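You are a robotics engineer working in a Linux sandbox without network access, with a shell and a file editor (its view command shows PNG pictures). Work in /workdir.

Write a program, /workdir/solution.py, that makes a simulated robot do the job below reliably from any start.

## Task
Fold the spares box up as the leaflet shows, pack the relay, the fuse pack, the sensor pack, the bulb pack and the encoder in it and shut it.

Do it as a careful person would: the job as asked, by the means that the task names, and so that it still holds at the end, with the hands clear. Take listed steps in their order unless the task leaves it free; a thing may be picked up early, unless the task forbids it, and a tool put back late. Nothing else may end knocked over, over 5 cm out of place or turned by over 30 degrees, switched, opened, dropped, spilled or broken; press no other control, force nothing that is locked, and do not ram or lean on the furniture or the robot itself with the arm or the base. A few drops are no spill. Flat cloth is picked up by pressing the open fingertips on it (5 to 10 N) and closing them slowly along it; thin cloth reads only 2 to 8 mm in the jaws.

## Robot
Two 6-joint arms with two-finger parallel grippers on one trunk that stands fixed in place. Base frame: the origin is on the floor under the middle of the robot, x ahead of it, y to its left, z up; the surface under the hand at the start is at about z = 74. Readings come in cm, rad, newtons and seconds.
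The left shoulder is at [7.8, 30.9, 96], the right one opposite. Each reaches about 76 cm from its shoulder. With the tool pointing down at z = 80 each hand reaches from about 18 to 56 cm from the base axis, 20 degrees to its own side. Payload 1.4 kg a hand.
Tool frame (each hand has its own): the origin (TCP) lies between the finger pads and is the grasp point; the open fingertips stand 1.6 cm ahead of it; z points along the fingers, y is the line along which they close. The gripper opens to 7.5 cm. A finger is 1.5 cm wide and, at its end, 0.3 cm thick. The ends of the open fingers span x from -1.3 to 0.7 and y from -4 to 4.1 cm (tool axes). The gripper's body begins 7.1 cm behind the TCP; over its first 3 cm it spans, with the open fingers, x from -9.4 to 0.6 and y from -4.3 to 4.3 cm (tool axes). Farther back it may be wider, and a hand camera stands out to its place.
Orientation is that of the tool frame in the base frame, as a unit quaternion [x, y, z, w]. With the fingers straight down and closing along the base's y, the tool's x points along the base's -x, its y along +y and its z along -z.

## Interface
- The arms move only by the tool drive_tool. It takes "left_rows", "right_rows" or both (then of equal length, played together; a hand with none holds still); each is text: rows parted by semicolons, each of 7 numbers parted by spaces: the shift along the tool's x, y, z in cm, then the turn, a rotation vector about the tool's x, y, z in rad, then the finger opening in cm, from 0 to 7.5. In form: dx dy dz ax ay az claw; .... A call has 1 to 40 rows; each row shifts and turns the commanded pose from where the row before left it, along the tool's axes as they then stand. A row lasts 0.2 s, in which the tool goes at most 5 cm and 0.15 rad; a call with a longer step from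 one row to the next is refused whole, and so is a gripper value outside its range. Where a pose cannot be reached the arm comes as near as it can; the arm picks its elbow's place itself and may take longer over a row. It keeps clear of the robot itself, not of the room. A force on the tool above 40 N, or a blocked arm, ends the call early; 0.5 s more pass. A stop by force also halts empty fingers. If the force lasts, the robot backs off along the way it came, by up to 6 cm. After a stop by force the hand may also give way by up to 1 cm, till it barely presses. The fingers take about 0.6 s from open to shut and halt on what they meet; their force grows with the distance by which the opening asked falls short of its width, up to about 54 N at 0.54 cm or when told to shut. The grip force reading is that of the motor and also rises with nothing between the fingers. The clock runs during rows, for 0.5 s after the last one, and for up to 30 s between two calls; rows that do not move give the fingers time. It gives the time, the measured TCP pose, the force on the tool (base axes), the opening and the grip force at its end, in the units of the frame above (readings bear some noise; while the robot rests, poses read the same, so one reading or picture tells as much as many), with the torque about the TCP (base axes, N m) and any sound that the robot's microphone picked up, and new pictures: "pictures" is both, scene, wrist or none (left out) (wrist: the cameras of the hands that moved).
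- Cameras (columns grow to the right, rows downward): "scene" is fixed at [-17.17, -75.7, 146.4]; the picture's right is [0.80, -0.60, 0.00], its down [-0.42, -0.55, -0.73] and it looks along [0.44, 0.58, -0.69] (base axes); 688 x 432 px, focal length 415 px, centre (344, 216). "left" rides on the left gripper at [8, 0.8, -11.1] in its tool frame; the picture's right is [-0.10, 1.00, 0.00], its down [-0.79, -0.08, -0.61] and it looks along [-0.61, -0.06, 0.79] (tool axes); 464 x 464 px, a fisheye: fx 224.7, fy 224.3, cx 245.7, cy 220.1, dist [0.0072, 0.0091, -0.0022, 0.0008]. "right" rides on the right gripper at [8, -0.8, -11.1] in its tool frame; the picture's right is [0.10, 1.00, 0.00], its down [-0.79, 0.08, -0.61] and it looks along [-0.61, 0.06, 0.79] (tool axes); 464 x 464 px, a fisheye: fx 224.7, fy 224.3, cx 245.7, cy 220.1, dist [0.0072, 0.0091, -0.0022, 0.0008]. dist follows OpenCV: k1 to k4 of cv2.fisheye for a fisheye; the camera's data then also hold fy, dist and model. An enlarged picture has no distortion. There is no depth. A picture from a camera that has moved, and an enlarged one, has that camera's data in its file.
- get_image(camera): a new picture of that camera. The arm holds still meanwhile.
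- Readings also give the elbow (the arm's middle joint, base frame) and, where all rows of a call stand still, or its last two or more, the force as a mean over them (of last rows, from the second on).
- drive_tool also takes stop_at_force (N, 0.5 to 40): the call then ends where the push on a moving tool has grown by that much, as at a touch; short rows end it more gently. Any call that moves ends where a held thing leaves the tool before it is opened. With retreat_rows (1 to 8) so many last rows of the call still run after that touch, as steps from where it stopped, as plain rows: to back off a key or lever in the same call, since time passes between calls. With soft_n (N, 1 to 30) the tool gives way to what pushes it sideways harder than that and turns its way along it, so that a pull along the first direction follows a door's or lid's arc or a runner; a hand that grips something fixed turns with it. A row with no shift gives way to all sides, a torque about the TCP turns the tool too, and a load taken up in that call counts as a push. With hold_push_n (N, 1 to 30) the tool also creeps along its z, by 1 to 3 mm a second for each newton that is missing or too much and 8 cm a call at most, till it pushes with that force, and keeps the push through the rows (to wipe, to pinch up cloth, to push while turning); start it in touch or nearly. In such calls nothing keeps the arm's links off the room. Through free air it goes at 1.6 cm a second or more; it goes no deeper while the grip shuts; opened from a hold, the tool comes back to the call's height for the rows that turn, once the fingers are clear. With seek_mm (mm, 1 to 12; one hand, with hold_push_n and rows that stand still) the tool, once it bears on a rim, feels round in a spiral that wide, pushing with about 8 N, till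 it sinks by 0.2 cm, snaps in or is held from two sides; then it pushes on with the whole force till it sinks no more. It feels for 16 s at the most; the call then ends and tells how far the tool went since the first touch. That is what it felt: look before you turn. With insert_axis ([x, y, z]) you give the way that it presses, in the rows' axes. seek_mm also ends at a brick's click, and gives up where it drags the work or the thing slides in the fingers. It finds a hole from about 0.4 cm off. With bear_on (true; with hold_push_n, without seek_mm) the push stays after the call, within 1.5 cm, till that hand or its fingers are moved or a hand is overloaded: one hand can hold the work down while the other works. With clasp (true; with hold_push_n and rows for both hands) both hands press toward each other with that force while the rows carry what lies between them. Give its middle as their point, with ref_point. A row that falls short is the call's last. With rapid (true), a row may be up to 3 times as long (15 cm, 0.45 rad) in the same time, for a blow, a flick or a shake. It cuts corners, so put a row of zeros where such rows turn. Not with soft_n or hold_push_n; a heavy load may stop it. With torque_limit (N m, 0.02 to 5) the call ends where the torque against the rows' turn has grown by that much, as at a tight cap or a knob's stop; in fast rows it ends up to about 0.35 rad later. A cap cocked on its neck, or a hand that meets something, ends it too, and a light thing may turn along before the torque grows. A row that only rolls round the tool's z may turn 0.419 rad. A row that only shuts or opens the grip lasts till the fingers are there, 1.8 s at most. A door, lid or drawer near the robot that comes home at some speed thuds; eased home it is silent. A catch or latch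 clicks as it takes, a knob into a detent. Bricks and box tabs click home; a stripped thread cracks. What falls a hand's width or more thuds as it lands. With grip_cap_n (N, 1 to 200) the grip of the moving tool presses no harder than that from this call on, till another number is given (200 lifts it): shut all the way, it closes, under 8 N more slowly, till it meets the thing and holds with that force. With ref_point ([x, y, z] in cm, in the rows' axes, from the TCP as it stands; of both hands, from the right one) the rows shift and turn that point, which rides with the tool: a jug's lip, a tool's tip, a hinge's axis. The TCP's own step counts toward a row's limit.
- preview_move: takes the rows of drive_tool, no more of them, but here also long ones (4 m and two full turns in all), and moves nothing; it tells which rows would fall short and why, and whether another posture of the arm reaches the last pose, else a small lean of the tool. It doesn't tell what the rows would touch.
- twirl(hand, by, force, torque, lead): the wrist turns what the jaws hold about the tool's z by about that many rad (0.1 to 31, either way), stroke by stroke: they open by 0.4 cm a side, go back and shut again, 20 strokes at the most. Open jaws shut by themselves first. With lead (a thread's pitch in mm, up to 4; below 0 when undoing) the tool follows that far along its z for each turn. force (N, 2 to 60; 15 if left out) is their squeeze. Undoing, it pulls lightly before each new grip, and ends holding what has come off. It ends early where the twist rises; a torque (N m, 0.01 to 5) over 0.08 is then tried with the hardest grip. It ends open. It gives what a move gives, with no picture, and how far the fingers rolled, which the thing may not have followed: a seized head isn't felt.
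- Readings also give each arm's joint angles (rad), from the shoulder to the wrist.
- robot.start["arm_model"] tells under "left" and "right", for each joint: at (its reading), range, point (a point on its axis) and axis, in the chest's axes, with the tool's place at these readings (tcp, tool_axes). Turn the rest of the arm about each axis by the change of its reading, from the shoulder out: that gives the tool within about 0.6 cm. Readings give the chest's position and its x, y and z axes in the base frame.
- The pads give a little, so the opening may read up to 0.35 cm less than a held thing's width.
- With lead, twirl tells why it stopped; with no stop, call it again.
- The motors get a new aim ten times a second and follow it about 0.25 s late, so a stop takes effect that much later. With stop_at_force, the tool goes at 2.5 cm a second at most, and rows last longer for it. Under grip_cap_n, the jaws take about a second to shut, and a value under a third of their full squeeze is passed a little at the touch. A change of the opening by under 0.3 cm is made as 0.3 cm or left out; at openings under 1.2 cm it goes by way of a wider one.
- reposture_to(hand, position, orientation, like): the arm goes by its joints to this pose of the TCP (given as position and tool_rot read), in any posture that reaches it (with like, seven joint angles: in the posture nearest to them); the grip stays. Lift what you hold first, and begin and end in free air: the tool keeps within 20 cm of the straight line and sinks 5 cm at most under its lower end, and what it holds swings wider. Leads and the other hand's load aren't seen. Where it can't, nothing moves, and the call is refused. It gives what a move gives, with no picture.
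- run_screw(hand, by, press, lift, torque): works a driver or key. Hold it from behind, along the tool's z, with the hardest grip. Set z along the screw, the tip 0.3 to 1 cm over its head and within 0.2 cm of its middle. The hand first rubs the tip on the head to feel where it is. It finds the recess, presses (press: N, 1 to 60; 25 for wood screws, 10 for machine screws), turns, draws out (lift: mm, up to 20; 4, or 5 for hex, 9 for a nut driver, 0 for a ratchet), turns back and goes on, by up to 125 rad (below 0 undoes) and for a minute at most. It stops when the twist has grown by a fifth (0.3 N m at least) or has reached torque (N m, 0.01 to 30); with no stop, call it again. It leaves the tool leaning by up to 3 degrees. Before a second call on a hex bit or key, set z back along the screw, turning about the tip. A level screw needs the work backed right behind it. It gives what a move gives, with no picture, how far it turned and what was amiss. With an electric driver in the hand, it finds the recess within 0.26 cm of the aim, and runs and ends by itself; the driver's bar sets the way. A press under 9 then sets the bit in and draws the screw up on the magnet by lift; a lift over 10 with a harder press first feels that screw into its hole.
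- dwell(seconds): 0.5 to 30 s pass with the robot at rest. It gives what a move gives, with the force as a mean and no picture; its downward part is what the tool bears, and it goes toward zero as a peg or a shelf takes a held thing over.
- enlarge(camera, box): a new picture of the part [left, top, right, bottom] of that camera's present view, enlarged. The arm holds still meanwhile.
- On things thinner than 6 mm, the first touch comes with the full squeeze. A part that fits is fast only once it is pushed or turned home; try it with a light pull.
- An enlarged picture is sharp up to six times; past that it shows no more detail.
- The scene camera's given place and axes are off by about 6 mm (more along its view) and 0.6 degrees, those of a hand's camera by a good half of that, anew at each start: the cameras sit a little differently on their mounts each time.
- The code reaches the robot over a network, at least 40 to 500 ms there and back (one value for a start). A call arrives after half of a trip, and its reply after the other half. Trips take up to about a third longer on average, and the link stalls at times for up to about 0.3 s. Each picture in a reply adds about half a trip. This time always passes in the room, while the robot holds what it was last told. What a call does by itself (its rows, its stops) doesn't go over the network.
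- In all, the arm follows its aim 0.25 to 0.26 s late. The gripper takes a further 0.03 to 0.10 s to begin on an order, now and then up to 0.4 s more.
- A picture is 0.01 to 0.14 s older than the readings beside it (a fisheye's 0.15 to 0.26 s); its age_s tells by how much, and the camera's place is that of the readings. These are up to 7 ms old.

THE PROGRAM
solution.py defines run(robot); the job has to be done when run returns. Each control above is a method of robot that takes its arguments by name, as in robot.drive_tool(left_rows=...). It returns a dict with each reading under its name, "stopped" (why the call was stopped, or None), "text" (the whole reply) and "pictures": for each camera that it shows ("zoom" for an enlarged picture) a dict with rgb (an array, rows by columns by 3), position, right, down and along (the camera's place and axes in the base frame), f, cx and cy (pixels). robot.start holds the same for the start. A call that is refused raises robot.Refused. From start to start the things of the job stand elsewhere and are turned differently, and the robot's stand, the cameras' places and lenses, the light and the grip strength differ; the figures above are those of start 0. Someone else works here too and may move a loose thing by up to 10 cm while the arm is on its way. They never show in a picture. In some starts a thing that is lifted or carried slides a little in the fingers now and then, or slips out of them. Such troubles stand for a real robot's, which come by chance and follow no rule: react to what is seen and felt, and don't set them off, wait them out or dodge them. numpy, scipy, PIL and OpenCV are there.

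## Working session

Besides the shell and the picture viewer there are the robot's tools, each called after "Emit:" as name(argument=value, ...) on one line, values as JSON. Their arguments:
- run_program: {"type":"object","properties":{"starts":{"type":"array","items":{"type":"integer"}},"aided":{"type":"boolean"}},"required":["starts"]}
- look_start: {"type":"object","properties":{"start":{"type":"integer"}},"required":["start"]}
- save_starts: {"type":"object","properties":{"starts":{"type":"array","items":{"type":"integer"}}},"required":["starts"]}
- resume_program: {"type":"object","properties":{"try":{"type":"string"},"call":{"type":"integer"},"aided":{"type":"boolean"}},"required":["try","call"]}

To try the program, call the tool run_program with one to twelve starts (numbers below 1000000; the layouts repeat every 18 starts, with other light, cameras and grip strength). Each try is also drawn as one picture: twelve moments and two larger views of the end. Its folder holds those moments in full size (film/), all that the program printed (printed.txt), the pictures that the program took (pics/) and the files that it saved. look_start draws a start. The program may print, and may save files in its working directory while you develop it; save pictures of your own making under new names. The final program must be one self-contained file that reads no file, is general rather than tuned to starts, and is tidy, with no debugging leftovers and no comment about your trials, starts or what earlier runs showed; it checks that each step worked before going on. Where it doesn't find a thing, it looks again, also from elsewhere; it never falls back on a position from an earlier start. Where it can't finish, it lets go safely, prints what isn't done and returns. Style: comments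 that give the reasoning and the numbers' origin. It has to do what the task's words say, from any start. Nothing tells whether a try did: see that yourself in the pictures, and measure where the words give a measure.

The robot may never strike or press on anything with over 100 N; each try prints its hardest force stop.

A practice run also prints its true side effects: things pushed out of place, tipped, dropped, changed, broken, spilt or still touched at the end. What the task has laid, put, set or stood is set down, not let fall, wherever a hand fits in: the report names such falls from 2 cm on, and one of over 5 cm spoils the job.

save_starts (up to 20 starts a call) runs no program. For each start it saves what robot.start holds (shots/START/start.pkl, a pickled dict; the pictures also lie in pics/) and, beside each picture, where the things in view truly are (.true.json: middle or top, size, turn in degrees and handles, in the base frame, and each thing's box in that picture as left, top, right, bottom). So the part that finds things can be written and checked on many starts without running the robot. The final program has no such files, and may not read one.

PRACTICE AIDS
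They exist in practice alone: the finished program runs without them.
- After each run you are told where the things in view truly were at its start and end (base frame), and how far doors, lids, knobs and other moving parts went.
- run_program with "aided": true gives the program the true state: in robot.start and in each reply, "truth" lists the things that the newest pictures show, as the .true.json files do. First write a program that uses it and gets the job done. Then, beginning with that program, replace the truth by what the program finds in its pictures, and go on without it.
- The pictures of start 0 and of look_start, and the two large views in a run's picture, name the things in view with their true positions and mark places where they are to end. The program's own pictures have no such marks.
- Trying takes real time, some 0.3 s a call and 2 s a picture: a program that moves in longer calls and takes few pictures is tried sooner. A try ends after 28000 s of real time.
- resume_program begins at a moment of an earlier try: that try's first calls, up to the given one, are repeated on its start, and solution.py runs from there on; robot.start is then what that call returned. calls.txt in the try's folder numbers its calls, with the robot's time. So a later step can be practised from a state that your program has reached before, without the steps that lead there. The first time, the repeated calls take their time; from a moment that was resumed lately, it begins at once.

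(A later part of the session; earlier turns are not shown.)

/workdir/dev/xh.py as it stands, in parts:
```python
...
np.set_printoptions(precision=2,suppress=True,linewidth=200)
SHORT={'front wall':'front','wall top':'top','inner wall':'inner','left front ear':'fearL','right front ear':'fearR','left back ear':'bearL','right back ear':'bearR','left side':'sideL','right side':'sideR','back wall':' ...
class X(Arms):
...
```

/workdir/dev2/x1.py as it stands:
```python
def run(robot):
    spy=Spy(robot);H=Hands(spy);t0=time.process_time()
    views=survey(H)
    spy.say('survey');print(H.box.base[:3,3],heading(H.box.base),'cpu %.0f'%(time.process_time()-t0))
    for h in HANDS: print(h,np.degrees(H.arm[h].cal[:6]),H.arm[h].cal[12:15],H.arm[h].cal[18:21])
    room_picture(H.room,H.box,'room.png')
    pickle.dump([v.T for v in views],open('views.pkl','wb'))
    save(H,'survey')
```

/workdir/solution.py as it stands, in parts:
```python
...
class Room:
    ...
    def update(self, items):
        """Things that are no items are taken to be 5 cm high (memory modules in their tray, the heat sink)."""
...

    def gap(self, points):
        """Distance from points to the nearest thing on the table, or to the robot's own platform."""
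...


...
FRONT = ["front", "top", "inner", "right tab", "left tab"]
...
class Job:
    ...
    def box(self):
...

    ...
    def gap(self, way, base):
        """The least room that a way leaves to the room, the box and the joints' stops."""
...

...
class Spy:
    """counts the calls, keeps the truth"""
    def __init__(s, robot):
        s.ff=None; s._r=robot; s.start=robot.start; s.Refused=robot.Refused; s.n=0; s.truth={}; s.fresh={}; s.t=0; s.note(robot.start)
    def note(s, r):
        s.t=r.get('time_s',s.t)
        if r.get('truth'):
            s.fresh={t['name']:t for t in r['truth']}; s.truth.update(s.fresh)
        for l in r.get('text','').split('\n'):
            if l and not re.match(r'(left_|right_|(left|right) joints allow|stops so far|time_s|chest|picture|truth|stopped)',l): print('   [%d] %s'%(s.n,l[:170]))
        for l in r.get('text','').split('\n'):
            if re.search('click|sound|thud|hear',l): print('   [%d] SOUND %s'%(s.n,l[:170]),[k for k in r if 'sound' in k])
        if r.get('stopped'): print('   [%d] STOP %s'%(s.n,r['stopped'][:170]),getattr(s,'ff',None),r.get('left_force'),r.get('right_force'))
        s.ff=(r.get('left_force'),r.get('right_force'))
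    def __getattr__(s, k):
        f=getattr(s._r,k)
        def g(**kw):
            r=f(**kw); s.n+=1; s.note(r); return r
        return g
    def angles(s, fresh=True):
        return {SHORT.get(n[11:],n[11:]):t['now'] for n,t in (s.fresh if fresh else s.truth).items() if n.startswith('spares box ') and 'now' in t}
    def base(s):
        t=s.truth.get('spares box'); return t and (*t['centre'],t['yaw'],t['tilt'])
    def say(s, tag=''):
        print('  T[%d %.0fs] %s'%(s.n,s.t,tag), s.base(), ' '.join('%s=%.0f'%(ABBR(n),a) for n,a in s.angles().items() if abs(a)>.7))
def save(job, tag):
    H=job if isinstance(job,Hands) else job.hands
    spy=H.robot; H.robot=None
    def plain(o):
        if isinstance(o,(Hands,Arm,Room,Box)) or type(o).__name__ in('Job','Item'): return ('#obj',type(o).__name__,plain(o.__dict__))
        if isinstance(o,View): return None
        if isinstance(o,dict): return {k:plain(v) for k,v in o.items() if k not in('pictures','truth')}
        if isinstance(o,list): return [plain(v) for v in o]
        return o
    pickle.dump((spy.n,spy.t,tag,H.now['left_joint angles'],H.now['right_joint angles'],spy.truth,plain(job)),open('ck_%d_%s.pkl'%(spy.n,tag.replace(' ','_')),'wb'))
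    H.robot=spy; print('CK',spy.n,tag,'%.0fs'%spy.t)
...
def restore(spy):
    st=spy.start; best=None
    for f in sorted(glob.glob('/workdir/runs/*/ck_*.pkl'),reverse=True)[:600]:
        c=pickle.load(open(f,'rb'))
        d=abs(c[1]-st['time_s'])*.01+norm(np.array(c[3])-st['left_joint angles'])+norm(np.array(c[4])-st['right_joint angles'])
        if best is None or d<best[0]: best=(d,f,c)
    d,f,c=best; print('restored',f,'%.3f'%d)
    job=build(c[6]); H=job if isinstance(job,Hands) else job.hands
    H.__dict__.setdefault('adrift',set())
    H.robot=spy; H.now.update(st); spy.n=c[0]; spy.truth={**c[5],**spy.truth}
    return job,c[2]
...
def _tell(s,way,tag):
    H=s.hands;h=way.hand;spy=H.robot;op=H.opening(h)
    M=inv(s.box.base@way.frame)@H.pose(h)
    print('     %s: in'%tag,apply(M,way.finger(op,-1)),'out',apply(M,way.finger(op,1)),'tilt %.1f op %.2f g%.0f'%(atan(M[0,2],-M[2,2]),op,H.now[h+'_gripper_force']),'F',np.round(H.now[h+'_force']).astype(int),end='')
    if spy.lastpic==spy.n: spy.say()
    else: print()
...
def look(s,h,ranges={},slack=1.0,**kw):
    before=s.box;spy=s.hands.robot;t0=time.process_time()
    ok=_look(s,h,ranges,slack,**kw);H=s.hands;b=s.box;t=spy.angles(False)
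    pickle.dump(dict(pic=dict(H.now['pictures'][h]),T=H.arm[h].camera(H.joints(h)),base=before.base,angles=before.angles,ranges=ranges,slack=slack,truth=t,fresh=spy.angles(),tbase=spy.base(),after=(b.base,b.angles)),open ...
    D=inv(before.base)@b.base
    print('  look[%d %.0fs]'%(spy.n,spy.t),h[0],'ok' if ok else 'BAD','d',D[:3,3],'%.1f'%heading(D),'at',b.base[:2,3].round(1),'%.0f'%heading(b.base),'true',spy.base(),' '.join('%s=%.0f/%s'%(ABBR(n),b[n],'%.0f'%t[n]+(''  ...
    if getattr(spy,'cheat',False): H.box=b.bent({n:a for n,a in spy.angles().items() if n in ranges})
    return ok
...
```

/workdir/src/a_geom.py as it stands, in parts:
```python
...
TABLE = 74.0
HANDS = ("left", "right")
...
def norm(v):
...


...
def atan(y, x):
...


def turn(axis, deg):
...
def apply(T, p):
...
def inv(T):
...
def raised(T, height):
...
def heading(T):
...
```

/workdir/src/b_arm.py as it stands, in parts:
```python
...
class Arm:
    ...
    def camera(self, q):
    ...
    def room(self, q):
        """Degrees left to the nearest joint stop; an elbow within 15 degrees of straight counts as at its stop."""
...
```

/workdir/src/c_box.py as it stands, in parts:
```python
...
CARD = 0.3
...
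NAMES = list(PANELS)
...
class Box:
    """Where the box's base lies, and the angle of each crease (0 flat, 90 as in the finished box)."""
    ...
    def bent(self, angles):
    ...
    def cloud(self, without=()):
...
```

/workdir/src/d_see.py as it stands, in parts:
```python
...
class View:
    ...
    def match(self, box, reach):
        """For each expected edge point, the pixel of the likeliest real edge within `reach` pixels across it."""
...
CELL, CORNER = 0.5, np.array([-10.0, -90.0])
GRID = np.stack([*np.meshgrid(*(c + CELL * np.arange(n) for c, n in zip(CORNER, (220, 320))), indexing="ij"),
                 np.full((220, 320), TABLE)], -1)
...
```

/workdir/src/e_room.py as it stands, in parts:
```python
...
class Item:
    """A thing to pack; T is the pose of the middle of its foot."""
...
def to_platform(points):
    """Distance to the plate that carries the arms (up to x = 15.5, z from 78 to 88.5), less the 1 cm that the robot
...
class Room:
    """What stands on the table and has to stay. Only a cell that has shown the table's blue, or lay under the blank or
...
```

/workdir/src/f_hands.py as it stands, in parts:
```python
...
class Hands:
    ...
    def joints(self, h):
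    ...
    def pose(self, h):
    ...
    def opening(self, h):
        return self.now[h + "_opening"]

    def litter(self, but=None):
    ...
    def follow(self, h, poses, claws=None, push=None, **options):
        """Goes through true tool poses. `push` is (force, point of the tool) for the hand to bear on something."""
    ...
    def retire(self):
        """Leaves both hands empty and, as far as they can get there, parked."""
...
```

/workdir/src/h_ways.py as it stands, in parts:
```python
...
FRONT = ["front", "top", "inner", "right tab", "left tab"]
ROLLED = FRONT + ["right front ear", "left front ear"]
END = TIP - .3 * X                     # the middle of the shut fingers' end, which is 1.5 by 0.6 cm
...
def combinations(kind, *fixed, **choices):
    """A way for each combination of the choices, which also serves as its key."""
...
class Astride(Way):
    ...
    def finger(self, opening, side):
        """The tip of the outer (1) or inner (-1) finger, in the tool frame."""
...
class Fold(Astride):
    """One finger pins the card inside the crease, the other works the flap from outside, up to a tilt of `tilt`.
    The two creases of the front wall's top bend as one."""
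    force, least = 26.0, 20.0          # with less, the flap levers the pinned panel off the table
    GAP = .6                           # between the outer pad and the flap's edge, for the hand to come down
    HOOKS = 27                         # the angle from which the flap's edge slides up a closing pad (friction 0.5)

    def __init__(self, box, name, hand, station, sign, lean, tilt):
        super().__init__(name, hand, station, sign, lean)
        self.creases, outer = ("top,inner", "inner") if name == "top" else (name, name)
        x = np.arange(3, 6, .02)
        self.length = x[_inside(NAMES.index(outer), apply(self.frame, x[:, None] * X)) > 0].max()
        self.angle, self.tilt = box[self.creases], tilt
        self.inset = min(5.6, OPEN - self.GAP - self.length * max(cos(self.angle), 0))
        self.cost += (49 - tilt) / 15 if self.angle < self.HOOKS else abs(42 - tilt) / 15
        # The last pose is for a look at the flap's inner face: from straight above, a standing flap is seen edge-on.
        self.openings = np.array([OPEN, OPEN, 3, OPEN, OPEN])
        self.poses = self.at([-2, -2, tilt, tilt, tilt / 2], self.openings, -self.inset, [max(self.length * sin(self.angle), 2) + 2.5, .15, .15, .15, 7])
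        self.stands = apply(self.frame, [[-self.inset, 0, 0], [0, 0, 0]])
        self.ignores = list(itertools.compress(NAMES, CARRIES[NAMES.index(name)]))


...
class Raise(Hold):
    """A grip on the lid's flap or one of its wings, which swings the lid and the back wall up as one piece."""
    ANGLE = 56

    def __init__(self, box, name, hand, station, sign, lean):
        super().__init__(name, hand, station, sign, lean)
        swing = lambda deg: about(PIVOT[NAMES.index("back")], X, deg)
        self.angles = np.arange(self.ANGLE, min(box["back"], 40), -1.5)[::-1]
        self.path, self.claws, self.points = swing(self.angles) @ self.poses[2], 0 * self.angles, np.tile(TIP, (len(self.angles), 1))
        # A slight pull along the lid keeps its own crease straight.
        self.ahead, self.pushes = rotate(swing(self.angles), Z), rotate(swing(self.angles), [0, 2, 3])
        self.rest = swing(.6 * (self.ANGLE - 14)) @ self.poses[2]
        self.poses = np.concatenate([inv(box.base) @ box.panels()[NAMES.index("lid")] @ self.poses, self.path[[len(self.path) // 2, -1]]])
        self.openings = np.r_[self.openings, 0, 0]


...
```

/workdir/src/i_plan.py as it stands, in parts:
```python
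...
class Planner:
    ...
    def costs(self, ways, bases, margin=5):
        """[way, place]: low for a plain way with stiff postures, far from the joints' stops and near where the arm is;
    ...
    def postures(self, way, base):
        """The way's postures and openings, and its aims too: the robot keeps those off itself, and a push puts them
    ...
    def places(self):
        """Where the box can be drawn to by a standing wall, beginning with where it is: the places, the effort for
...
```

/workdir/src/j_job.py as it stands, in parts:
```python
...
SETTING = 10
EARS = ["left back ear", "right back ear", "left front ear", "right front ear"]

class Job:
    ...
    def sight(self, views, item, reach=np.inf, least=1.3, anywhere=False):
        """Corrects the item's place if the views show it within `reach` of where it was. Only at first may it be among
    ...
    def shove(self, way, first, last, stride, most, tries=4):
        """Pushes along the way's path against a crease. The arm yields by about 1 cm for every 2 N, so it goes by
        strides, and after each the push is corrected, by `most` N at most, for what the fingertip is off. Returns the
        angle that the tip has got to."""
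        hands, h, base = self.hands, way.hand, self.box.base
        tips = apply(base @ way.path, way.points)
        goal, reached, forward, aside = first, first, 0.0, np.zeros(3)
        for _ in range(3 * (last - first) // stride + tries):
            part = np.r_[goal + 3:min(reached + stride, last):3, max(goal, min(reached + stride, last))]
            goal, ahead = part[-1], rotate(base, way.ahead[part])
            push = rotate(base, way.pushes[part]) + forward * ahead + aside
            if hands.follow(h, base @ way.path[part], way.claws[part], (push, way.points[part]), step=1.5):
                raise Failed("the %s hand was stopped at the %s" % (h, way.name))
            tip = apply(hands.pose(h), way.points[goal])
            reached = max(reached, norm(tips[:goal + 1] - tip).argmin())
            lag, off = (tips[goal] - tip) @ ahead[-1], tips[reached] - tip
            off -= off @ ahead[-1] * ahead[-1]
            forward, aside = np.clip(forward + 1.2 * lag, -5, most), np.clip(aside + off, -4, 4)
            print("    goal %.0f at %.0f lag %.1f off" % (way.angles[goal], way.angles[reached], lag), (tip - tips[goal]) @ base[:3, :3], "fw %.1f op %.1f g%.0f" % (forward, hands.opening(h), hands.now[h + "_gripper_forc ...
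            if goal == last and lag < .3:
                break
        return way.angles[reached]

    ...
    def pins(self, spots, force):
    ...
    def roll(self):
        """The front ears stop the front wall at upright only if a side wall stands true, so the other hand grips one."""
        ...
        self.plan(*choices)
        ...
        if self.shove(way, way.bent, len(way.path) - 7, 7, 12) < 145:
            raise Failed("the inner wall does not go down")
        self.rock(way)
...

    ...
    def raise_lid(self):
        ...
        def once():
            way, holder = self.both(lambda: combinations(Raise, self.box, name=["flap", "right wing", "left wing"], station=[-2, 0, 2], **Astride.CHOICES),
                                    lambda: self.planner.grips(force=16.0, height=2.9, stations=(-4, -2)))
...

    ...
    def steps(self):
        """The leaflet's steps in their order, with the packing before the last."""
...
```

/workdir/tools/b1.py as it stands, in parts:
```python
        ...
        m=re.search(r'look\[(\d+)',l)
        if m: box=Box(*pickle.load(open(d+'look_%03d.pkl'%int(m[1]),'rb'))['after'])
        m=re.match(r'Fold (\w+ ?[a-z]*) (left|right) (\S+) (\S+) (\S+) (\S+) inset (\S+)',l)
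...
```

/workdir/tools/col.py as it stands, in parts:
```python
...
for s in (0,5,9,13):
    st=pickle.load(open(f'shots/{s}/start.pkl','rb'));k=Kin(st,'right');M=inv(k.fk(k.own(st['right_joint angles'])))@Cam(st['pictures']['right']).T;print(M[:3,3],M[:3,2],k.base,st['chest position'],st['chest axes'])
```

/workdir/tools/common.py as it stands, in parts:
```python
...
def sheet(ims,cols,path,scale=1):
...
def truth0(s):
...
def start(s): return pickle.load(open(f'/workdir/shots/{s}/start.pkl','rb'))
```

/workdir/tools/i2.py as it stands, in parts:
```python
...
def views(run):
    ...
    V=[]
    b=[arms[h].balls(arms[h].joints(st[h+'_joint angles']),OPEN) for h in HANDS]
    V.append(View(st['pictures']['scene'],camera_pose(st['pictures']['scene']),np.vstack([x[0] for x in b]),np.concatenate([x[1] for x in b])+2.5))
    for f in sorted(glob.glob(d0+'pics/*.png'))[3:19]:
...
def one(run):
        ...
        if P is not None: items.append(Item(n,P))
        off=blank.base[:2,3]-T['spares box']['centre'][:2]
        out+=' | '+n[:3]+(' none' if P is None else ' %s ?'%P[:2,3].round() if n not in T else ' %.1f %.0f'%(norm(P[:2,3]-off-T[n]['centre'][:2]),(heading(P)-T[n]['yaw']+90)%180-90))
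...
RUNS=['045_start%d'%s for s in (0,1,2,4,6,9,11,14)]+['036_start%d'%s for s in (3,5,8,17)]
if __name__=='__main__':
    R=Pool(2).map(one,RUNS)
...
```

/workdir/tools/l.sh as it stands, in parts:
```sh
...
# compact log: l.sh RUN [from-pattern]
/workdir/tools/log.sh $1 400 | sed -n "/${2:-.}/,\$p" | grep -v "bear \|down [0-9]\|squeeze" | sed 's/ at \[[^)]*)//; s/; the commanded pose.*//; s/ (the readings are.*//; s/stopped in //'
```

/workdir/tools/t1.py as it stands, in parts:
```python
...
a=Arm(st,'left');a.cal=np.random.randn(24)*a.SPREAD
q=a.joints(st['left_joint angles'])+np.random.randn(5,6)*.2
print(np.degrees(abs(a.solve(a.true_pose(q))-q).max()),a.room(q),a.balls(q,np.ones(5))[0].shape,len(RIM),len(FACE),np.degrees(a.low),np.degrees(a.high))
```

```bash
cd /workdir && mkdir -p dev3 && cat > dev3/hooks.py <<'EOF'


# ======================================================================== development hooks
import pickle, glob, os, time, traceback, builtins
np.set_printoptions(precision=2, suppress=True, linewidth=220)
_LOG=open('log.txt','w',buffering=1)
def print(*a,**k): builtins.print(*a,**k,file=_LOG)
SHORT={'front wall':'front','wall top':'top','inner wall':'inner','back wall':'back','lid flap':'flap','left lid wing':'left wing','right lid wing':'right wing'}
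ABBR=lambda n:n.replace('right ','R').replace('left ','L').replace('front ear','fe').replace('back ear','be')
class Spy:
    """counts the calls, keeps the truth"""
    def __init__(s, robot):
        s.ff=None; s._r=robot; s.start=robot.start; s.Refused=robot.Refused; s.n=0; s.truth={}; s.fresh={}; s.t=0; s.lastpic=-1; s.note(robot.start)
    def note(s, r):
        s.t=r.get('time_s',s.t)
        if r.get('pictures'): s.lastpic=s.n
        if r.get('truth'):
            s.fresh={t['name']:t for t in r['truth']}; s.truth.update(s.fresh)
        for l in r.get('text','').split('\n'):
            if l and not re.match(r'(left_|right_|(left|right) joints allow|stops so far|time_s|chest|picture|truth|stopped)',l): print('   [%d] %s'%(s.n,l[:170]))
        if r.get('stopped'): print('   [%d] STOP %s'%(s.n,r['stopped'][:170]),s.ff,r.get('left_force'),r.get('right_force'))
        s.ff=(r.get('left_force'),r.get('right_force'))
    def __getattr__(s, k):
        f=getattr(s._r,k)
        def g(**kw):
            r=f(**kw); s.n+=1; s.note(r); return r
        return g
    def angles(s, fresh=True):
        return {SHORT.get(n[11:],n[11:]):t['now'] for n,t in (s.fresh if fresh else s.truth).items() if n.startswith('spares box ') and 'now' in t}
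    def base(s):
        t=s.truth.get('spares box'); return t and (*t['centre'],t['yaw'],t['tilt'])
    def item(s, item):
        t=s.truth.get(item.name)
        return 'at %s %.0f true %s'%(item.T[:2,3].round(1),heading(item.T),t and (*t['centre'],t['yaw'],t.get('tilt'),'' if item.name in s.fresh else 'old'))
    def say(s, tag=''):
        print('  T[%d %.0fs] %s'%(s.n,s.t,tag), s.base(), ' '.join('%s=%.0f'%(ABBR(n),a) for n,a in s.angles().items() if abs(a)>.7))
def plain(o):
    if isinstance(o,(Hands,Arm,Room,Box,Job,Item,Planner)): return ('#obj',type(o).__name__,plain({k:v for k,v in o.__dict__.items() if not(k=='robot' or k=='hands' and isinstance(o,Planner))}))
    if isinstance(o,View): return None
    if isinstance(o,Counter): return o
    if isinstance(o,dict): return {k:plain(v) for k,v in o.items() if k not in('pictures','truth')}
    if isinstance(o,list): return [plain(v) for v in o]
    return o
def save(job, tag):
    H=job.hands;spy=H.robot
    pickle.dump((spy.n,spy.t,tag,H.now['left_joint angles'],H.now['right_joint angles'],spy.truth,plain(job)),open('ck_%d_%s.pkl'%(spy.n,tag),'wb'))
    print('CK',spy.n,tag,'%.0fs'%spy.t)
def build(o):
    if isinstance(o,tuple) and len(o)==3 and isinstance(o[0],str) and o[0]=='#obj':
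        x=object.__new__(globals()[o[1]]); x.__dict__.update(build(o[2])); return x
    if isinstance(o,Counter): return o
    if isinstance(o,dict): return {k:build(v) for k,v in o.items()}
    if isinstance(o,list): return [build(v) for v in o]
    return o
def revive(c,spy):
    old=build(c[6]);job=Job(spy)
    job.hands.__dict__.update(old.hands.__dict__);job.planner.spurned=old.planner.spurned
    job.__dict__.update({k:v for k,v in old.__dict__.items() if k not in('hands','planner')})
    return job
def restore(spy):
    st=spy.start; best=None
    for f in sorted(glob.glob('/workdir/runs/*/ck_*_s[0-9].pkl'),reverse=True)[:900]:
        c=pickle.load(open(f,'rb'))
        d=abs(c[1]-st['time_s'])*.01+norm(np.array(c[3])-st['left_joint angles'])+norm(np.array(c[4])-st['right_joint angles'])
        if best is None or d<best[0]: best=(d,f,c)
    d,f,c=best; print('restored',f,'%.3f'%d)
    job=revive(c,spy);job.hands.now.update(st); spy.n=c[0]; spy.truth={**c[5],**spy.truth}
    return job,int(c[2][1:])
def room_picture(H,name):
    r=H.room;im=np.zeros(GRID.shape,np.uint8);im[r.inland>0]=(160,90,60);im[r.things]=(0,200,0);im[r.to_tall==0]=(255,255,255)
    for P,col in ((H.box.cloud(),(0,200,255)),(H.litter(),(0,0,255))):
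        c=np.clip(np.round((P[:,:2]-CORNER)/CELL).astype(int),0,[219,319]);im[c[:,0],c[:,1]]=col
    if name: cv2.imwrite(name,im[::-1,::-1])
    return im[::-1,::-1]
def _tell(s,way,tag):
    H=s.hands;h=way.hand;spy=H.robot;op=H.opening(h)
    M=inv(s.box.base@way.frame)@H.pose(h)
    print('     %s: in'%tag,apply(M,way.finger(op,-1)),'out',apply(M,way.finger(op,1)),'tilt %.1f op %.2f g%.0f'%(atan(M[0,2],-M[2,2]),op,H.now[h+'_gripper_force']),'F',np.round(H.now[h+'_force']).astype(int))
Job.tell=_tell
_look=Job.look
def look(s,h,ranges={},slack=1.5,rival=None):
    before=s.box;spy=s.hands.robot;t0=time.process_time()
    ok=_look(s,h,ranges,slack,rival);H=s.hands;b=s.box;t=spy.angles(False)
    pickle.dump(dict(pic=dict(H.now['pictures'][h]),T=H.arm[h].camera(H.joints(h)),base=before.base,angles=before.angles,ranges=ranges,slack=slack,rival=rival,truth=t,fresh=spy.angles(),tbase=spy.base(),after=(b.base,b.angles),
        balls=[H.arm[k].balls(H.joints(k),H.opening(k)) for k in HANDS],h=h),open('look_%03d.pkl'%spy.n,'wb'))
    D=inv(before.base)@b.base
    print('  look[%d %.0fs]'%(spy.n,spy.t),h[0],'ok' if ok else 'BAD','d',D[:3,3],'%.1f'%heading(D),'at',b.base[:2,3].round(1),'%.0f'%heading(b.base),'true',spy.base(),' '.join('%s=%.0f/%s'%(ABBR(n),b[n],'%.0f'%t[n]+('' if n in spy.angles() else '?') if n in t else '?') for n in NAMES if abs(b[n])>1 or abs(t.get(n,0))>1),'cpu%.1f'%(time.process_time()-t0))
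    return ok
Job.look=look
def begin(robot):
    spy=Spy(robot)
    if robot.start['time_s']>0: return restore(spy)
    return Job(spy),0
def proceed(job,first,last=99):
    for k,(name,step) in list(enumerate(job.steps()))[first:last]:
        print('=====',name);t0=time.process_time()
        step()
        if k==0:
            room_picture(job.hands,'room.png')
            for i in job.hands.loose: print('  ',i.name,job.hands.robot.item(i))
        save(job,'s%d'%(k+1));print('   cpu %.0f'%(time.process_time()-t0))
def run(robot):
    job,k=begin(robot)
    try:
        proceed(job,k);print('ALL DONE');builtins.print('ALL DONE',job.hands.clicks)
    except Exception as e: print(traceback.format_exc()[-1500:]);builtins.print('FAILED',repr(e))
    try: job.hands.retire()
    except Exception as e: print(traceback.format_exc()[-1500:])
    print('END %.0fs'%job.hands.robot.t)
EOF
cat > tools/dry.py <<'EOF'
"""dry run with a fake robot: python3 dry.py RUN... (old survey runs) or new checkpoints"""
from common import *
import os,sys,io,builtins,traceback
import i2
from multiprocessing import Pool
src=''.join(open(f).read() for f in sorted(glob.glob('/workdir/src/*.py')))+open('/workdir/dev3/hooks.py').read()
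open('/tmp/dry_solution.py','w').write(src)
def one(run):
    os.chdir('/workdir/tools')
    s=int(run.split('start')[1]);new=glob.glob(f'/workdir/runs/{run}/ck_*_s1.pkl')
    if not new: V,blank,s,arms=i2.views(run)
    os.makedirs(f'/tmp/dry/{run}',exist_ok=True);os.chdir(f'/tmp/dry/{run}')
    g={};exec(compile(src,'/tmp/dry_solution.py','exec'),g);G=type('G',(),g);pr=g['print']
    class Refused(Exception): pass
    class Fake:
        def __init__(f): f.start=start(s);f.Refused=Refused;f.t=0;f.cpu=time.process_time();f.maxcpu=0
        def tick(f,dt):
            c=time.process_time()-f.cpu;f.maxcpu=max(f.maxcpu,c);f.t+=dt+.3+min(c,30);f.cpu=time.process_time()
            if c>8: pr('      CPU %.0f'%c)
            return dict(time_s=f.t,stopped=None,text='')
        def drive_tool(f,left_rows=None,right_rows=None,**k):
            r=np.array([[float(v) for v in row.split()] for row in (left_rows or right_rows).split(';')])
            assert len(r)<=40 and np.isfinite(r).all() and G.norm(r[:,:3]).max()<=5 and G.norm(r[:,3:6]).max()<=.15 and 0<=r[:,6].min() and r[:,6].max()<=7.5,(r,)
            return f.tick(.2*len(r)+.5)
        def reposture_to(f,**k): return f.tick(1.5)
        def dwell(f,seconds): return f.tick(seconds)
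    fake=Fake();spy=G.Spy(fake)
    if new: job=G.revive(pickle.load(open(new[0],'rb')),spy);H=job.hands
    else:
        job=G.Job(spy);H=job.hands
        for h in G.HANDS: H.arm[h].cal=arms[h].cal
        H.box=G.Box(blank.base)
        V=[(lambda v:(v.__setattr__('__class__',G.View),v)[1])(v) for v in V]
        H.room=G.Room(V,H.box)
        for name in G.SIZES:
            item=G.Item(name,G.pose(p=G.apply(H.box.base,-20*G.Y)))
            if not job.sight(V,item,anywhere=True): pr('NOT FOUND',name);continue
            H.loose.append(item)
        H.room=G.Room(V,H.box,H.loose)
    T=truth0(s)
    for i in H.loose: pr(i.name,i.T[:2,3],T.get(i.name,{}).get('centre'))
    pr('box',H.box.base[:2,3],G.heading(H.box.base))
    def setq(h,q): H.now[h+'_joint angles']=np.insert(q*H.arm[h].sign+H.arm[h].zero,2,0)
    state=dict(width=.3,angles={})
    for h in G.HANDS: H.bias[h]*=0
    play=H.play
    def fplay(h,postures,claws=None,lead=0,**k):
        k.pop('pictures',0)
        q=np.reshape(postures,(-1,6))
        if H.arm[h].room(q).min()<-3: pr('      ROOM %.0f'%H.arm[h].room(q).min(),traceback.extract_stack(limit=4)[0].name,traceback.extract_stack(limit=4)[1].name)
        play(h,postures,claws,lead,**k)
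        if not np.array_equal(q[-1],aim0[h]) or True:
            if postures is not prev[h]: setq(h,np.clip(q[-1],H.arm[h].low,H.arm[h].high))
        prev[h]=H.aim[h]
        H.now[h+'_opening']=max(H.claw[h],state['width'])
    aim0=dict(H.aim);prev=dict(H.aim);H.play=fplay
    H.picture=lambda h:(fake.tick(1),None)[1]
    def look(h,ranges={},slack=1.5,rival=None):
        fake.tick(2);H.box=H.box.bent(state['angles']);state['angles']={};return True
    job.look=look;job.notice=lambda v:None;job.sight=lambda *a,**k:True
    def after(name,f):
        old=getattr(job,name)
        def new(*a,**k):
            r=old(*a,**k);f(*a,**k);return r
        setattr(job,name,new)
    after('lift',lambda way:state['angles'].update({'top':10,'inner':10} if way.name=='top' else {way.name:36}))
    after('hook',lambda way,last:state['angles'].update({way.name:84 if last>149 else 81}))
    after('rock',lambda way:state['angles'].update(dict.fromkeys(G.FRONT[:3]+G.SIDES+G.EARS[2:],90)))
    after('seat',lambda:setattr(H,'clicks',2))
    carry=job.carry
    def fcarry(item,way,*a):
        state['width']=way.width
        try: carry(item,way,*a)
        finally: state['width']=.3
    job.carry=fcarry
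    def tuck(way):
        for l,o in((way.NEAR+1,6.6),(way.LANDS,5)): H.follow(way.hand,H.box.base@way.tuck(l,o),o)
        H.follow(way.hand,H.box.base@[G.raised(way.path[-1],up) for up in (0,2,8)],7.5)
    job.tuck=tuck;job.tell=lambda *a:None
    g['save']=lambda job,tag:pr('CK',tag,'%.0fs'%fake.t) or ims.append(G.room_picture(H,None)[:180,20:260])
    ims=[G.room_picture(H,None)[:180,20:260]]
    try: G.proceed(job,1);H.retire();out='ok'
    except Exception as e: pr(traceback.format_exc()[-1500:]);out=repr(e)
    g['_LOG'].close();log=open('log.txt').read();sheet([i[...,::-1] for i in ims],5,'rooms.png',1.5)
    return '%s %s t=%.0f maxcpu %.0f draws %d carries %d rakes %d fails %d room %d'%(run,out[:150],fake.t,fake.maxcpu,log.count('\ndraw'),log.count('\ncarry'),log.count('\nrake'),log.count('FAILED'),log.count('ROOM'))
if __name__=='__main__':
    runs=sys.argv[1:] or i2.RUNS
    for r in Pool(2).imap(one,runs): print(r,flush=True)
EOF
cd tools && export OMP_NUM_THREADS=1 OPENBLAS_NUM_THREADS=1 && time python3 dry.py 045_start0 && cat /tmp/dry/045_start0/log.txt | grep -v "^    goal" | head -100
```

```text
045_start0 Failed("the hands can't get to the box") t=522 maxcpu 5 draws 2 carries 5 rakes 0 fails 8 room 0
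relay [21.18 13.08] [21.5, 12.7, 75.1]
fuse pack [32.24  5.57] [32.7, 5.1, 74.9]
sensor pack [60.65  6.71] [61.0, 5.4, 75.1]
bulb pack [43.05  3.56] [43.4, 2.6, 75.0]
encoder [25.42  3.69] [25.8, 3.2, 75.2]
box [ 31.2 -21.3] 153.13147817910797
===== folding the sides up
('Fold', 'left side', 0, 49, 'right', -1, 0) None cost 1.8
('Fold', 'left side', 0, 42, 'right', -1, 0) None cost 1.5
('Fold', 'right side', -5, 35, 'right', 1, 15) None cost 3.7
('Fold', 'right side', -5, 35, 'right', 1, 15) None cost 3.1
CK s2 112s
   cpu 1
===== easing the front strip's edge up
('Fold', 'top', 2, 49, 'right', 1, 15) None cost 2.4
CK s3 146s
   cpu 0
===== turning the ears in
('Poke', 'left back ear', 'right', -30, 0) ('Press', (4, -4, 0.15), 'left', 15, 0, 0) cost 4.8
     holder at [ 4.01 -4.01 -0.06]
  plan: here None there 5.4 ('Poke', 'right front ear', 'left', 90, 0.33)
carry fuse pack ('Carry', 'left', 0, 0, 3) [32.24  5.57] -> [55. 15.]
   seen off by [0. 0.] 0 at [32.2  5.6] 72 true None
   width 3.00 tip [0.31 0.02 0.45]
   put off by [-0.   -0.02] at [55. 15.] -90 true None
carry bulb pack ('Carry', 'left', 0, 0, 3) [43.05  3.56] -> [47.5 10. ]
   seen off by [0. 0.] -0 at [43.   3.6] 70 true None
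   width 3.40 tip [ 0.3  -0.02  0.44]
   put off by [ 0.01 -0.02] at [47.5 10. ] -135 true None
draw ('Hold', 'left side', 'right', 3, -1, 0, 0.0, 2.2) [ 33.7 -13.8] 133
('Poke', 'right front ear', 'left', 90, 0.33) ('Press', (0, 0, 0.15), 'right', 15, 16, 45) cost 3.0
     holder at [-0.01 -0.01 -0.05]
  plan: here None there 8.8 ('Poke', 'left front ear', 'left', -30, 0)
carry encoder ('Carry', 'right', 0, 0, 3) [25.42  3.69] -> [ 50. -50.]
   seen off by [0. 0.] 0 at [25.4  3.7] 0 true None
   width 3.80 tip [ 0.28 -0.    0.45]
   put off by [-0.01 -0.01] at [ 50. -50.] 90 true None
carry relay ('Carry', 'left', 1, -30, 3) [21.18 13.08] -> [62.5 17.5]
   seen off by [0. 0.] 0 at [21.2 13.1] 30 true None
   width 3.60 tip [0.   0.67 0.98]
   put off by [-0.02 -0.01] at [62.5 17.5] -45 true None
carry bulb pack ('Carry', 'left', 0, 15, 3) [47.48 10.01] -> [57.5 25. ]
   seen off by [0. 0.] -0 at [47.5 10. ] -135 true None
   width 3.40 tip [ 0.09 -0.02  0.56]
   put off by [0.01 0.01] at [57.5 25. ] 135 true None
draw ('Hold', 'left side', 'right', 3, -1, 0, 0.0, 2.2) [31.22 -3.79] -177
('Poke', 'left front ear', 'left', -30, 0) ('Press', (0, 4, 0.15), 'right', 0, 0, 90) cost 3.6
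     holder at [-0.02  3.99 -0.05]
   FAILED the hands can't get to the box
   FAILED the hands can't get to the box
   FAILED the hands can't get to the box
   FAILED the hands can't get to the box
   FAILED the hands can't get to the box
   FAILED the hands can't get to the box
   FAILED the hands can't get to the box
   FAILED the hands can't get to the box
Traceback (most recent call last):
  File "/workdir/tools/dry.py", line 82, in one
    try: G.proceed(job,1);H.retire();out='ok'
         ~~~~~~~~~^^^^^^^
  File "/tmp/dry_solution.py", line 2200, in proceed
    step()
    ~~~~^^
  File "/tmp/dry_solution.py", line 1770, in fold_ears
    self.until(lambda: not todo(), once, lambda: self.inspect({n: (0, 95) for n in todo()}), 8)
    ~~~~~~~~~~^^^^^^^^^^^^^^^^^^^^^^^^^^^^^^^^^^^^^^^^^^^^^^^^^^^^^^^^^^^^^^^^^^^^^^^^^^^^^^^^^
  File "/tmp/dry_solution.py", line 1458, in until
    step()
    ~~~~^^
  File "/tmp/dry_solution.py", line 1756, in once
    way, holder = self.both(lambda: combinations(Poke, self.box, name=todo(), hand=HANDS, facing=range(-150, 181, 30), share=[1, .66, .33, 0]),
                  ~~~~~~~~~^^^^^^^^^^^^^^^^^^^^^^^^^^^^^^^^^^^^^^^^^^^^^^^^^^^^^^^^^^^^^^^^^^^^^^^^^^^^^^^^^^^^^^^^^^^^^^^^^^^^^^^^^^^^^^^^^^^^
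  File "/tmp/dry_solution.py", line 1631, in both
    way, holder = self.plan(ways, holders)
                  ~~~~~~~~~^^^^^^^^^^^^^^^
  File "/tmp/dry_solution.py", line 1562, in plan
    raise Failed("the hands can't get to the box")
Failed: the hands can't get to the box

real	0m35.803s
user	0m34.783s
sys	0m0.865s
```

```bash
cd /workdir/tools && python3 - <<'EOF'
import re
s=open('dry.py').read()
s=s.replace("def one(run):","def one(run,keep=False,last=99,first=1):")
s=s.replace("    try: G.proceed(job,1);H.retire();out='ok'","    if keep and last==1: return G,job\n    try: G.proceed(job,first,last);H.retire();out='ok'")
s=s.replace("    g['_LOG'].close();","    if keep: return G,job\n    g['_LOG'].close();")
open('dry.py','w').write(s)
EOF
cat > d1.py <<'EOF'
from dry import *
G,job=one(sys.argv[1],True,1);globals().update({k:v for k,v in G.__dict__.items() if k[:2]!='__' and k!='print'})
H=job.hands;P=job.planner
H.box=Box(pose(turn(Z,-177),[31.22,-3.79,74.15])).bent({'left side':81,'right side':81,'top':10,'inner':10,'left back ear':82,'left front ear':82,'right front ear':82})
H.loose=[]
spots = [(x, y, CARD / 2) for x in (-4, 0, 4) for y in (-4, 0, 4)] + [(0, y, CARD / 2) for y in (-10.5, 10.5, 17)]
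ways=combinations(Poke, H.box, name=['right back ear'], hand=HANDS, facing=range(-150, 181, 30), share=[1, .66, .33, 0])
hold=job.pins(spots,18)
bases,effort,grip=P.places();print(len(bases))
c=P.costs(ways,bases,8);print(np.isfinite(c).sum(),np.isfinite(c).any(0).sum())
c=c+effort
for k in np.argsort(c,axis=None)[:3000:100]:
    w,b=np.unravel_index(k,c.shape);print(ways[w].key,bases[b][:2,3],'%.0f'%heading(bases[b]),'%.1f'%c[w,b],'gap %.1f'%P.gap(ways[w],bases[b]))
EOF
python3 d1.py 045_start0
```

```text
175
341 37
('Poke', 'right back ear', 'right', -90, 0.33) [36.22 -3.79] 173 2.9 gap -3.9
('Poke', 'right back ear', 'right', -60, 0.33) [36.22 -8.79] 143 3.4 gap -4.7
('Poke', 'right back ear', 'right', -120, 0.33) [38.72 -8.79] -177 3.6 gap -3.6
('Poke', 'right back ear', 'right', -150, 1) [36.22 -6.29] 153 4.0 gap -3.9
('Poke', 'right back ear', 'left', -150, 0.33) [ 33.72 -21.29] 173 inf gap -33.2
('Poke', 'right back ear', 'left', -150, 0.33) [ 38.72 -11.29] 163 inf gap -16.4
('Poke', 'right back ear', 'left', -150, 0) [ 33.72 -16.29] 163 inf gap -20.2
('Poke', 'right back ear', 'left', -150, 0) [38.72 -6.29] 173 inf gap -13.0
('Poke', 'right back ear', 'left', -120, 1) [ 33.72 -11.29] 153 inf gap -22.2
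('Poke', 'right back ear', 'left', -120, 1) [ 41.22 -16.29] 173 inf gap -24.6
('Poke', 'right back ear', 'left', -120, 0.66) [ 38.72 -18.79] 163 inf gap -25.0
('Poke', 'right back ear', 'left', -120, 0.33) [ 33.72 -13.79] -177 inf gap -22.3
('Poke', 'right back ear', 'left', -120, 0.33) [ 38.72 -11.29] 163 inf gap -17.0
('Poke', 'right back ear', 'left', -120, 0) [33.72 -8.79] 173 inf gap -14.8
('Poke', 'right back ear', 'left', -120, 0) [38.72 -6.29] 173 inf gap -14.5
('Poke', 'right back ear', 'left', -90, 1) [33.72 -3.79] -177 inf gap -19.0
('Poke', 'right back ear', 'left', -90, 1) [ 41.22 -16.29] 173 inf gap -25.4
('Poke', 'right back ear', 'left', -90, 0.66) [ 36.22 -23.79] 153 inf gap -27.2
('Poke', 'right back ear', 'left', -90, 0.33) [ 33.72 -13.79] -177 inf gap -21.7
('Poke', 'right back ear', 'left', -90, 0.33) [ 41.22 -21.29] 173 inf gap -37.3
('Poke', 'right back ear', 'left', -90, 0) [33.72 -8.79] 173 inf gap -16.9
('Poke', 'right back ear', 'left', -60, 1) [31.22 -3.79] -177 inf gap -20.8
('Poke', 'right back ear', 'left', -60, 1) [33.72 -3.79] -177 inf gap -19.5
('Poke', 'right back ear', 'left', -60, 0.66) [ 31.22 -23.79] -167 inf gap -42.8
('Poke', 'right back ear', 'left', -60, 0.66) [ 36.22 -23.79] 153 inf gap -26.6
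('Poke', 'right back ear', 'left', -60, 0.33) [ 31.22 -16.29] -167 inf gap -26.4
('Poke', 'right back ear', 'left', -60, 0.33) [ 41.22 -21.29] 173 inf gap -34.9
('Poke', 'right back ear', 'left', -60, 0) [ 36.22 -26.29] 173 inf gap -44.4
('Poke', 'right back ear', 'left', -30, 1) [31.22 -3.79] -177 inf gap -12.2
('Poke', 'right back ear', 'left', -30, 1) [ 36.22 -21.29] -177 inf gap -35.9
```

```bash
cd /workdir/tools && cat >> d1.py <<'EOF'
def why(way,base):
    arm, (q, openings) = H.arm[way.hand], P.postures(way, base)
    cloud = Box(base, H.box.angles).cloud(way.ignores);cloud=cloud[cloud[:,2]>TABLE+.6]
    c, r = arm.balls(q, openings);n=len(q)//2
    f=lambda g:'%.1f@%s'%(g.min(),tuple(int(v) for v in np.unravel_index(g.argmin(),g.shape)))
    print(way.key,'platform',f(to_platform(c)-r-1),'stops %.1f'%((np.minimum(q - arm.low, arm.high - q).min() - .02) * 20),'room',f(H.room.gap(c[:n])-r),'table',f((c[:n,:,2]-TABLE-r)[:,4:]),'box',f(cKDTree(cloud).query(c[:n])[0]-r))
for k in np.argsort(c,axis=None)[:340:20]:
    w,b=np.unravel_index(k,c.shape);print(bases[b][:2,3],'%.0f'%heading(bases[b]),end=' ');why(ways[w],bases[b])
print(bases[:,0,3].min(),bases[:,0,3].max(),bases[:,1,3].min(),bases[:,1,3].max())
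cv2.imwrite('/workdir/pics/a.png',cv2.resize(room_picture(H,None),None,fx=3,fy=3,interpolation=0))
EOF
python3 d1.py 045_start0 | tail -18
```

```text
[36.22 -3.79] 173 ('Poke', 'right back ear', 'right', -90, 0.33) platform -3.9@(1, 20) stops 4.9 room -2.9@(1, 20) table 3.9@(1, 2) box 1.5@(2, 7)
[36.22 -3.79] -177 ('Poke', 'right back ear', 'right', -120, 0) platform -3.9@(1, 20) stops 3.6 room -2.9@(1, 20) table 4.1@(1, 0) box 1.1@(1, 7)
[36.22 -3.79] 173 ('Poke', 'right back ear', 'right', 150, 0) platform -3.9@(0, 20) stops 3.0 room -2.9@(0, 20) table 4.3@(1, 1) box 2.8@(1, 6)
[36.22 -6.29] 173 ('Poke', 'right back ear', 'right', -60, 0) platform -4.5@(1, 16) stops 3.3 room -3.5@(1, 16) table 4.1@(1, 2) box 1.9@(3, 7)
[36.22 -3.79] 173 ('Poke', 'right back ear', 'right', -150, 0.33) platform -3.9@(1, 20) stops 3.3 room -2.9@(1, 20) table 4.0@(1, 0) box 1.5@(1, 6)
[36.22 -8.79] 143 ('Poke', 'right back ear', 'right', -60, 0.33) platform -4.7@(3, 18) stops 5.1 room -3.7@(3, 18) table 3.9@(1, 2) box 2.0@(3, 7)
[38.72 -6.29] -177 ('Poke', 'right back ear', 'right', 180, 0) platform -3.9@(0, 20) stops 3.4 room -2.9@(0, 20) table 4.1@(1, 0) box 1.8@(1, 6)
[41.22 -3.79] 173 ('Poke', 'right back ear', 'right', -150, 0.66) platform -3.9@(0, 20) stops 6.5 room -2.9@(0, 20) table 4.0@(1, 0) box 1.5@(1, 6)
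[38.72 -8.79] 153 ('Poke', 'right back ear', 'right', -90, 0.33) platform -3.9@(1, 20) stops 4.3 room -2.9@(1, 20) table 3.9@(1, 2) box 1.5@(2, 7)
[41.22 -6.29] 173 ('Poke', 'right back ear', 'right', 180, 0.33) platform -3.9@(0, 20) stops 5.0 room -2.9@(0, 20) table 4.1@(1, 0) box 2.0@(1, 6)
[38.72 -8.79] -177 ('Poke', 'right back ear', 'right', -120, 0.33) platform -3.6@(1, 20) stops 3.5 room -2.6@(1, 20) table 4.1@(1, 0) box 1.2@(1, 7)
[38.72 -3.79] -177 ('Poke', 'right back ear', 'right', 150, 1) platform -3.9@(0, 21) stops 3.9 room -2.9@(0, 21) table 4.1@(1, 1) box 3.0@(1, 4)
[36.22 -3.79] -177 ('Poke', 'right back ear', 'right', 150, 1) platform -3.9@(0, 20) stops 2.5 room -2.9@(0, 20) table 4.1@(1, 1) box 3.0@(1, 4)
[ 41.22 -11.29] 173 ('Poke', 'right back ear', 'right', -120, 0.33) platform -3.5@(1, 20) stops 3.8 room -2.5@(1, 20) table 4.1@(1, 0) box 1.2@(1, 7)
[38.72 -8.79] 153 ('Poke', 'right back ear', 'right', 180, 0) platform -3.9@(0, 20) stops 3.0 room -2.9@(0, 20) table 4.1@(1, 0) box 1.8@(1, 6)
[36.22 -6.29] 153 ('Poke', 'right back ear', 'right', -150, 1) platform -3.9@(0, 20) stops 2.6 room -2.9@(0, 20) table 4.1@(1, 0) box 1.7@(1, 6)
[ 33.72 -28.79] -167 ('Poke', 'right back ear', 'right', 90, 0) platform -3.9@(1, 21) stops 3.4 room -2.9@(1, 21) table 4.1@(1, 1) box 2.8@(6, 3)
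31.22 41.22 -28.79 -3.79
```

View /workdir/pics/a.png

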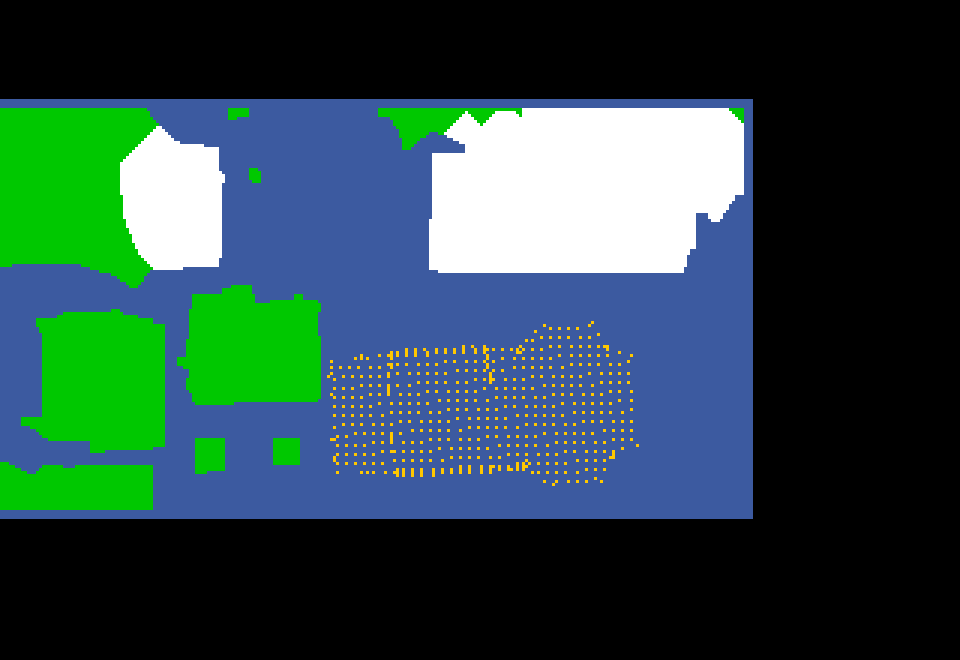

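```bash
cd /workdir && grep -n "platform" -A4 src_old/*.py | head -60; grep -h -E "right back ear|^draw" runs/045_start*/log.txt | cut -c1-200 | head -60
```

```text
src_old/e_room.py:3:def to_platform(points):
src_old/e_room.py-4-    """Distance to the plate that carries the arms (up to x = 15.5, z from 78 to 88.5), less the 1 cm that the robot
src_old/e_room.py-5-    itself keeps from it."""
src_old/e_room.py-6-    return np.hypot(np.maximum(points[..., 0] - 15.5, 0), np.maximum(abs(points[..., 2] - 83.25) - 5.25, 0)) - 1
src_old/e_room.py-7-
--
src_old/e_room.py:42:        """Distance from points to the nearest thing on the table, or to the robot's own platform."""
src_old/e_room.py:43:        gaps = [to_platform(points), lookup(self.to_tall, points),
src_old/e_room.py-44-                np.hypot(lookup(self.to_things, points), np.maximum(points[..., 2] - TABLE - 5, 0))]
src_old/e_room.py-45-        gaps += [norm(np.maximum(abs(apply(inv(item.T), points)) - item.size / 2, 0)) for item in self.items]
src_old/e_room.py-46-        return np.min(gaps, 0)
src_old/e_room.py-47-
--
src_old/i_plan.py:39:        return min((to_platform(centres) - radii).min() - 1, (np.minimum(q - arm.low, arm.high - q).min() - .02) * 20,
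src_old/i_plan.py-40-                   self.hands.clearance(way.hand, q[:len(q) // 2], way.openings, cloud[cloud[:, 2] > TABLE + .6], tips=False).min())
src_old/i_plan.py-41-
src_old/i_plan.py-42-    def mate(self, way, holders, costs, base):
src_old/i_plan.py-43-        """The cheapest holder that keeps 1.5 cm from the working arm, and off the panels that it moves. Holders that
draw left side right -3 1 0 [ 35.34 -23.33] -139
draw left side right 3 1 0 [ 34.16 -15.33] -178
draw right side right -3 1 0 [ 39.95 -14.9 ] -154
Poke right back ear right cost 0.8 holder [0.   0.   0.15] 1.6
draw right side right 3 -1 0 [ 35.84 -15.02] -138
draw right side right 3 -1 0 [ 41.74 -14.44] -177
draw left side right 3 1 0 [ 39.57 -27.07] -167
Poke right back ear right cost 0.7 holder [0.   0.   0.15] 1.5
draw right side right 3 -1 0 [46.4 -3.8] -141
draw left side right 3 1 0 [ 35.3  -23.47] 164
draw left side right 3 1 0 [ 35.17 -20.6 ] -148
Poke right back ear right cost 0.5 holder [0.   0.   0.15] 1.2
draw right side right 3 -1 0 [ 33.28 -19.06] -140
draw right side right 3 -1 0 [ 33.1  -21.82] -140
draw right side right 3 -1 0 [ 43.14 -15.9 ] -91
draw right side right -3 -1 0 [ 42.46 -16.25] -99
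draw right side right -3 -1 0 [ 41.86 -16.06] -103
draw right side right -3 -1 0 [ 43.57 -14.31] -110
draw right side right 3 1 0 [39.37 -9.8 ] -176
Poke right back ear right cost 1.2 holder [ 4.   -4.    0.15] 1.4
draw right side right 3 1 0 [32.87 -8.31] -157
draw left side right 3 -1 0 [37.09 -2.16] 154
```

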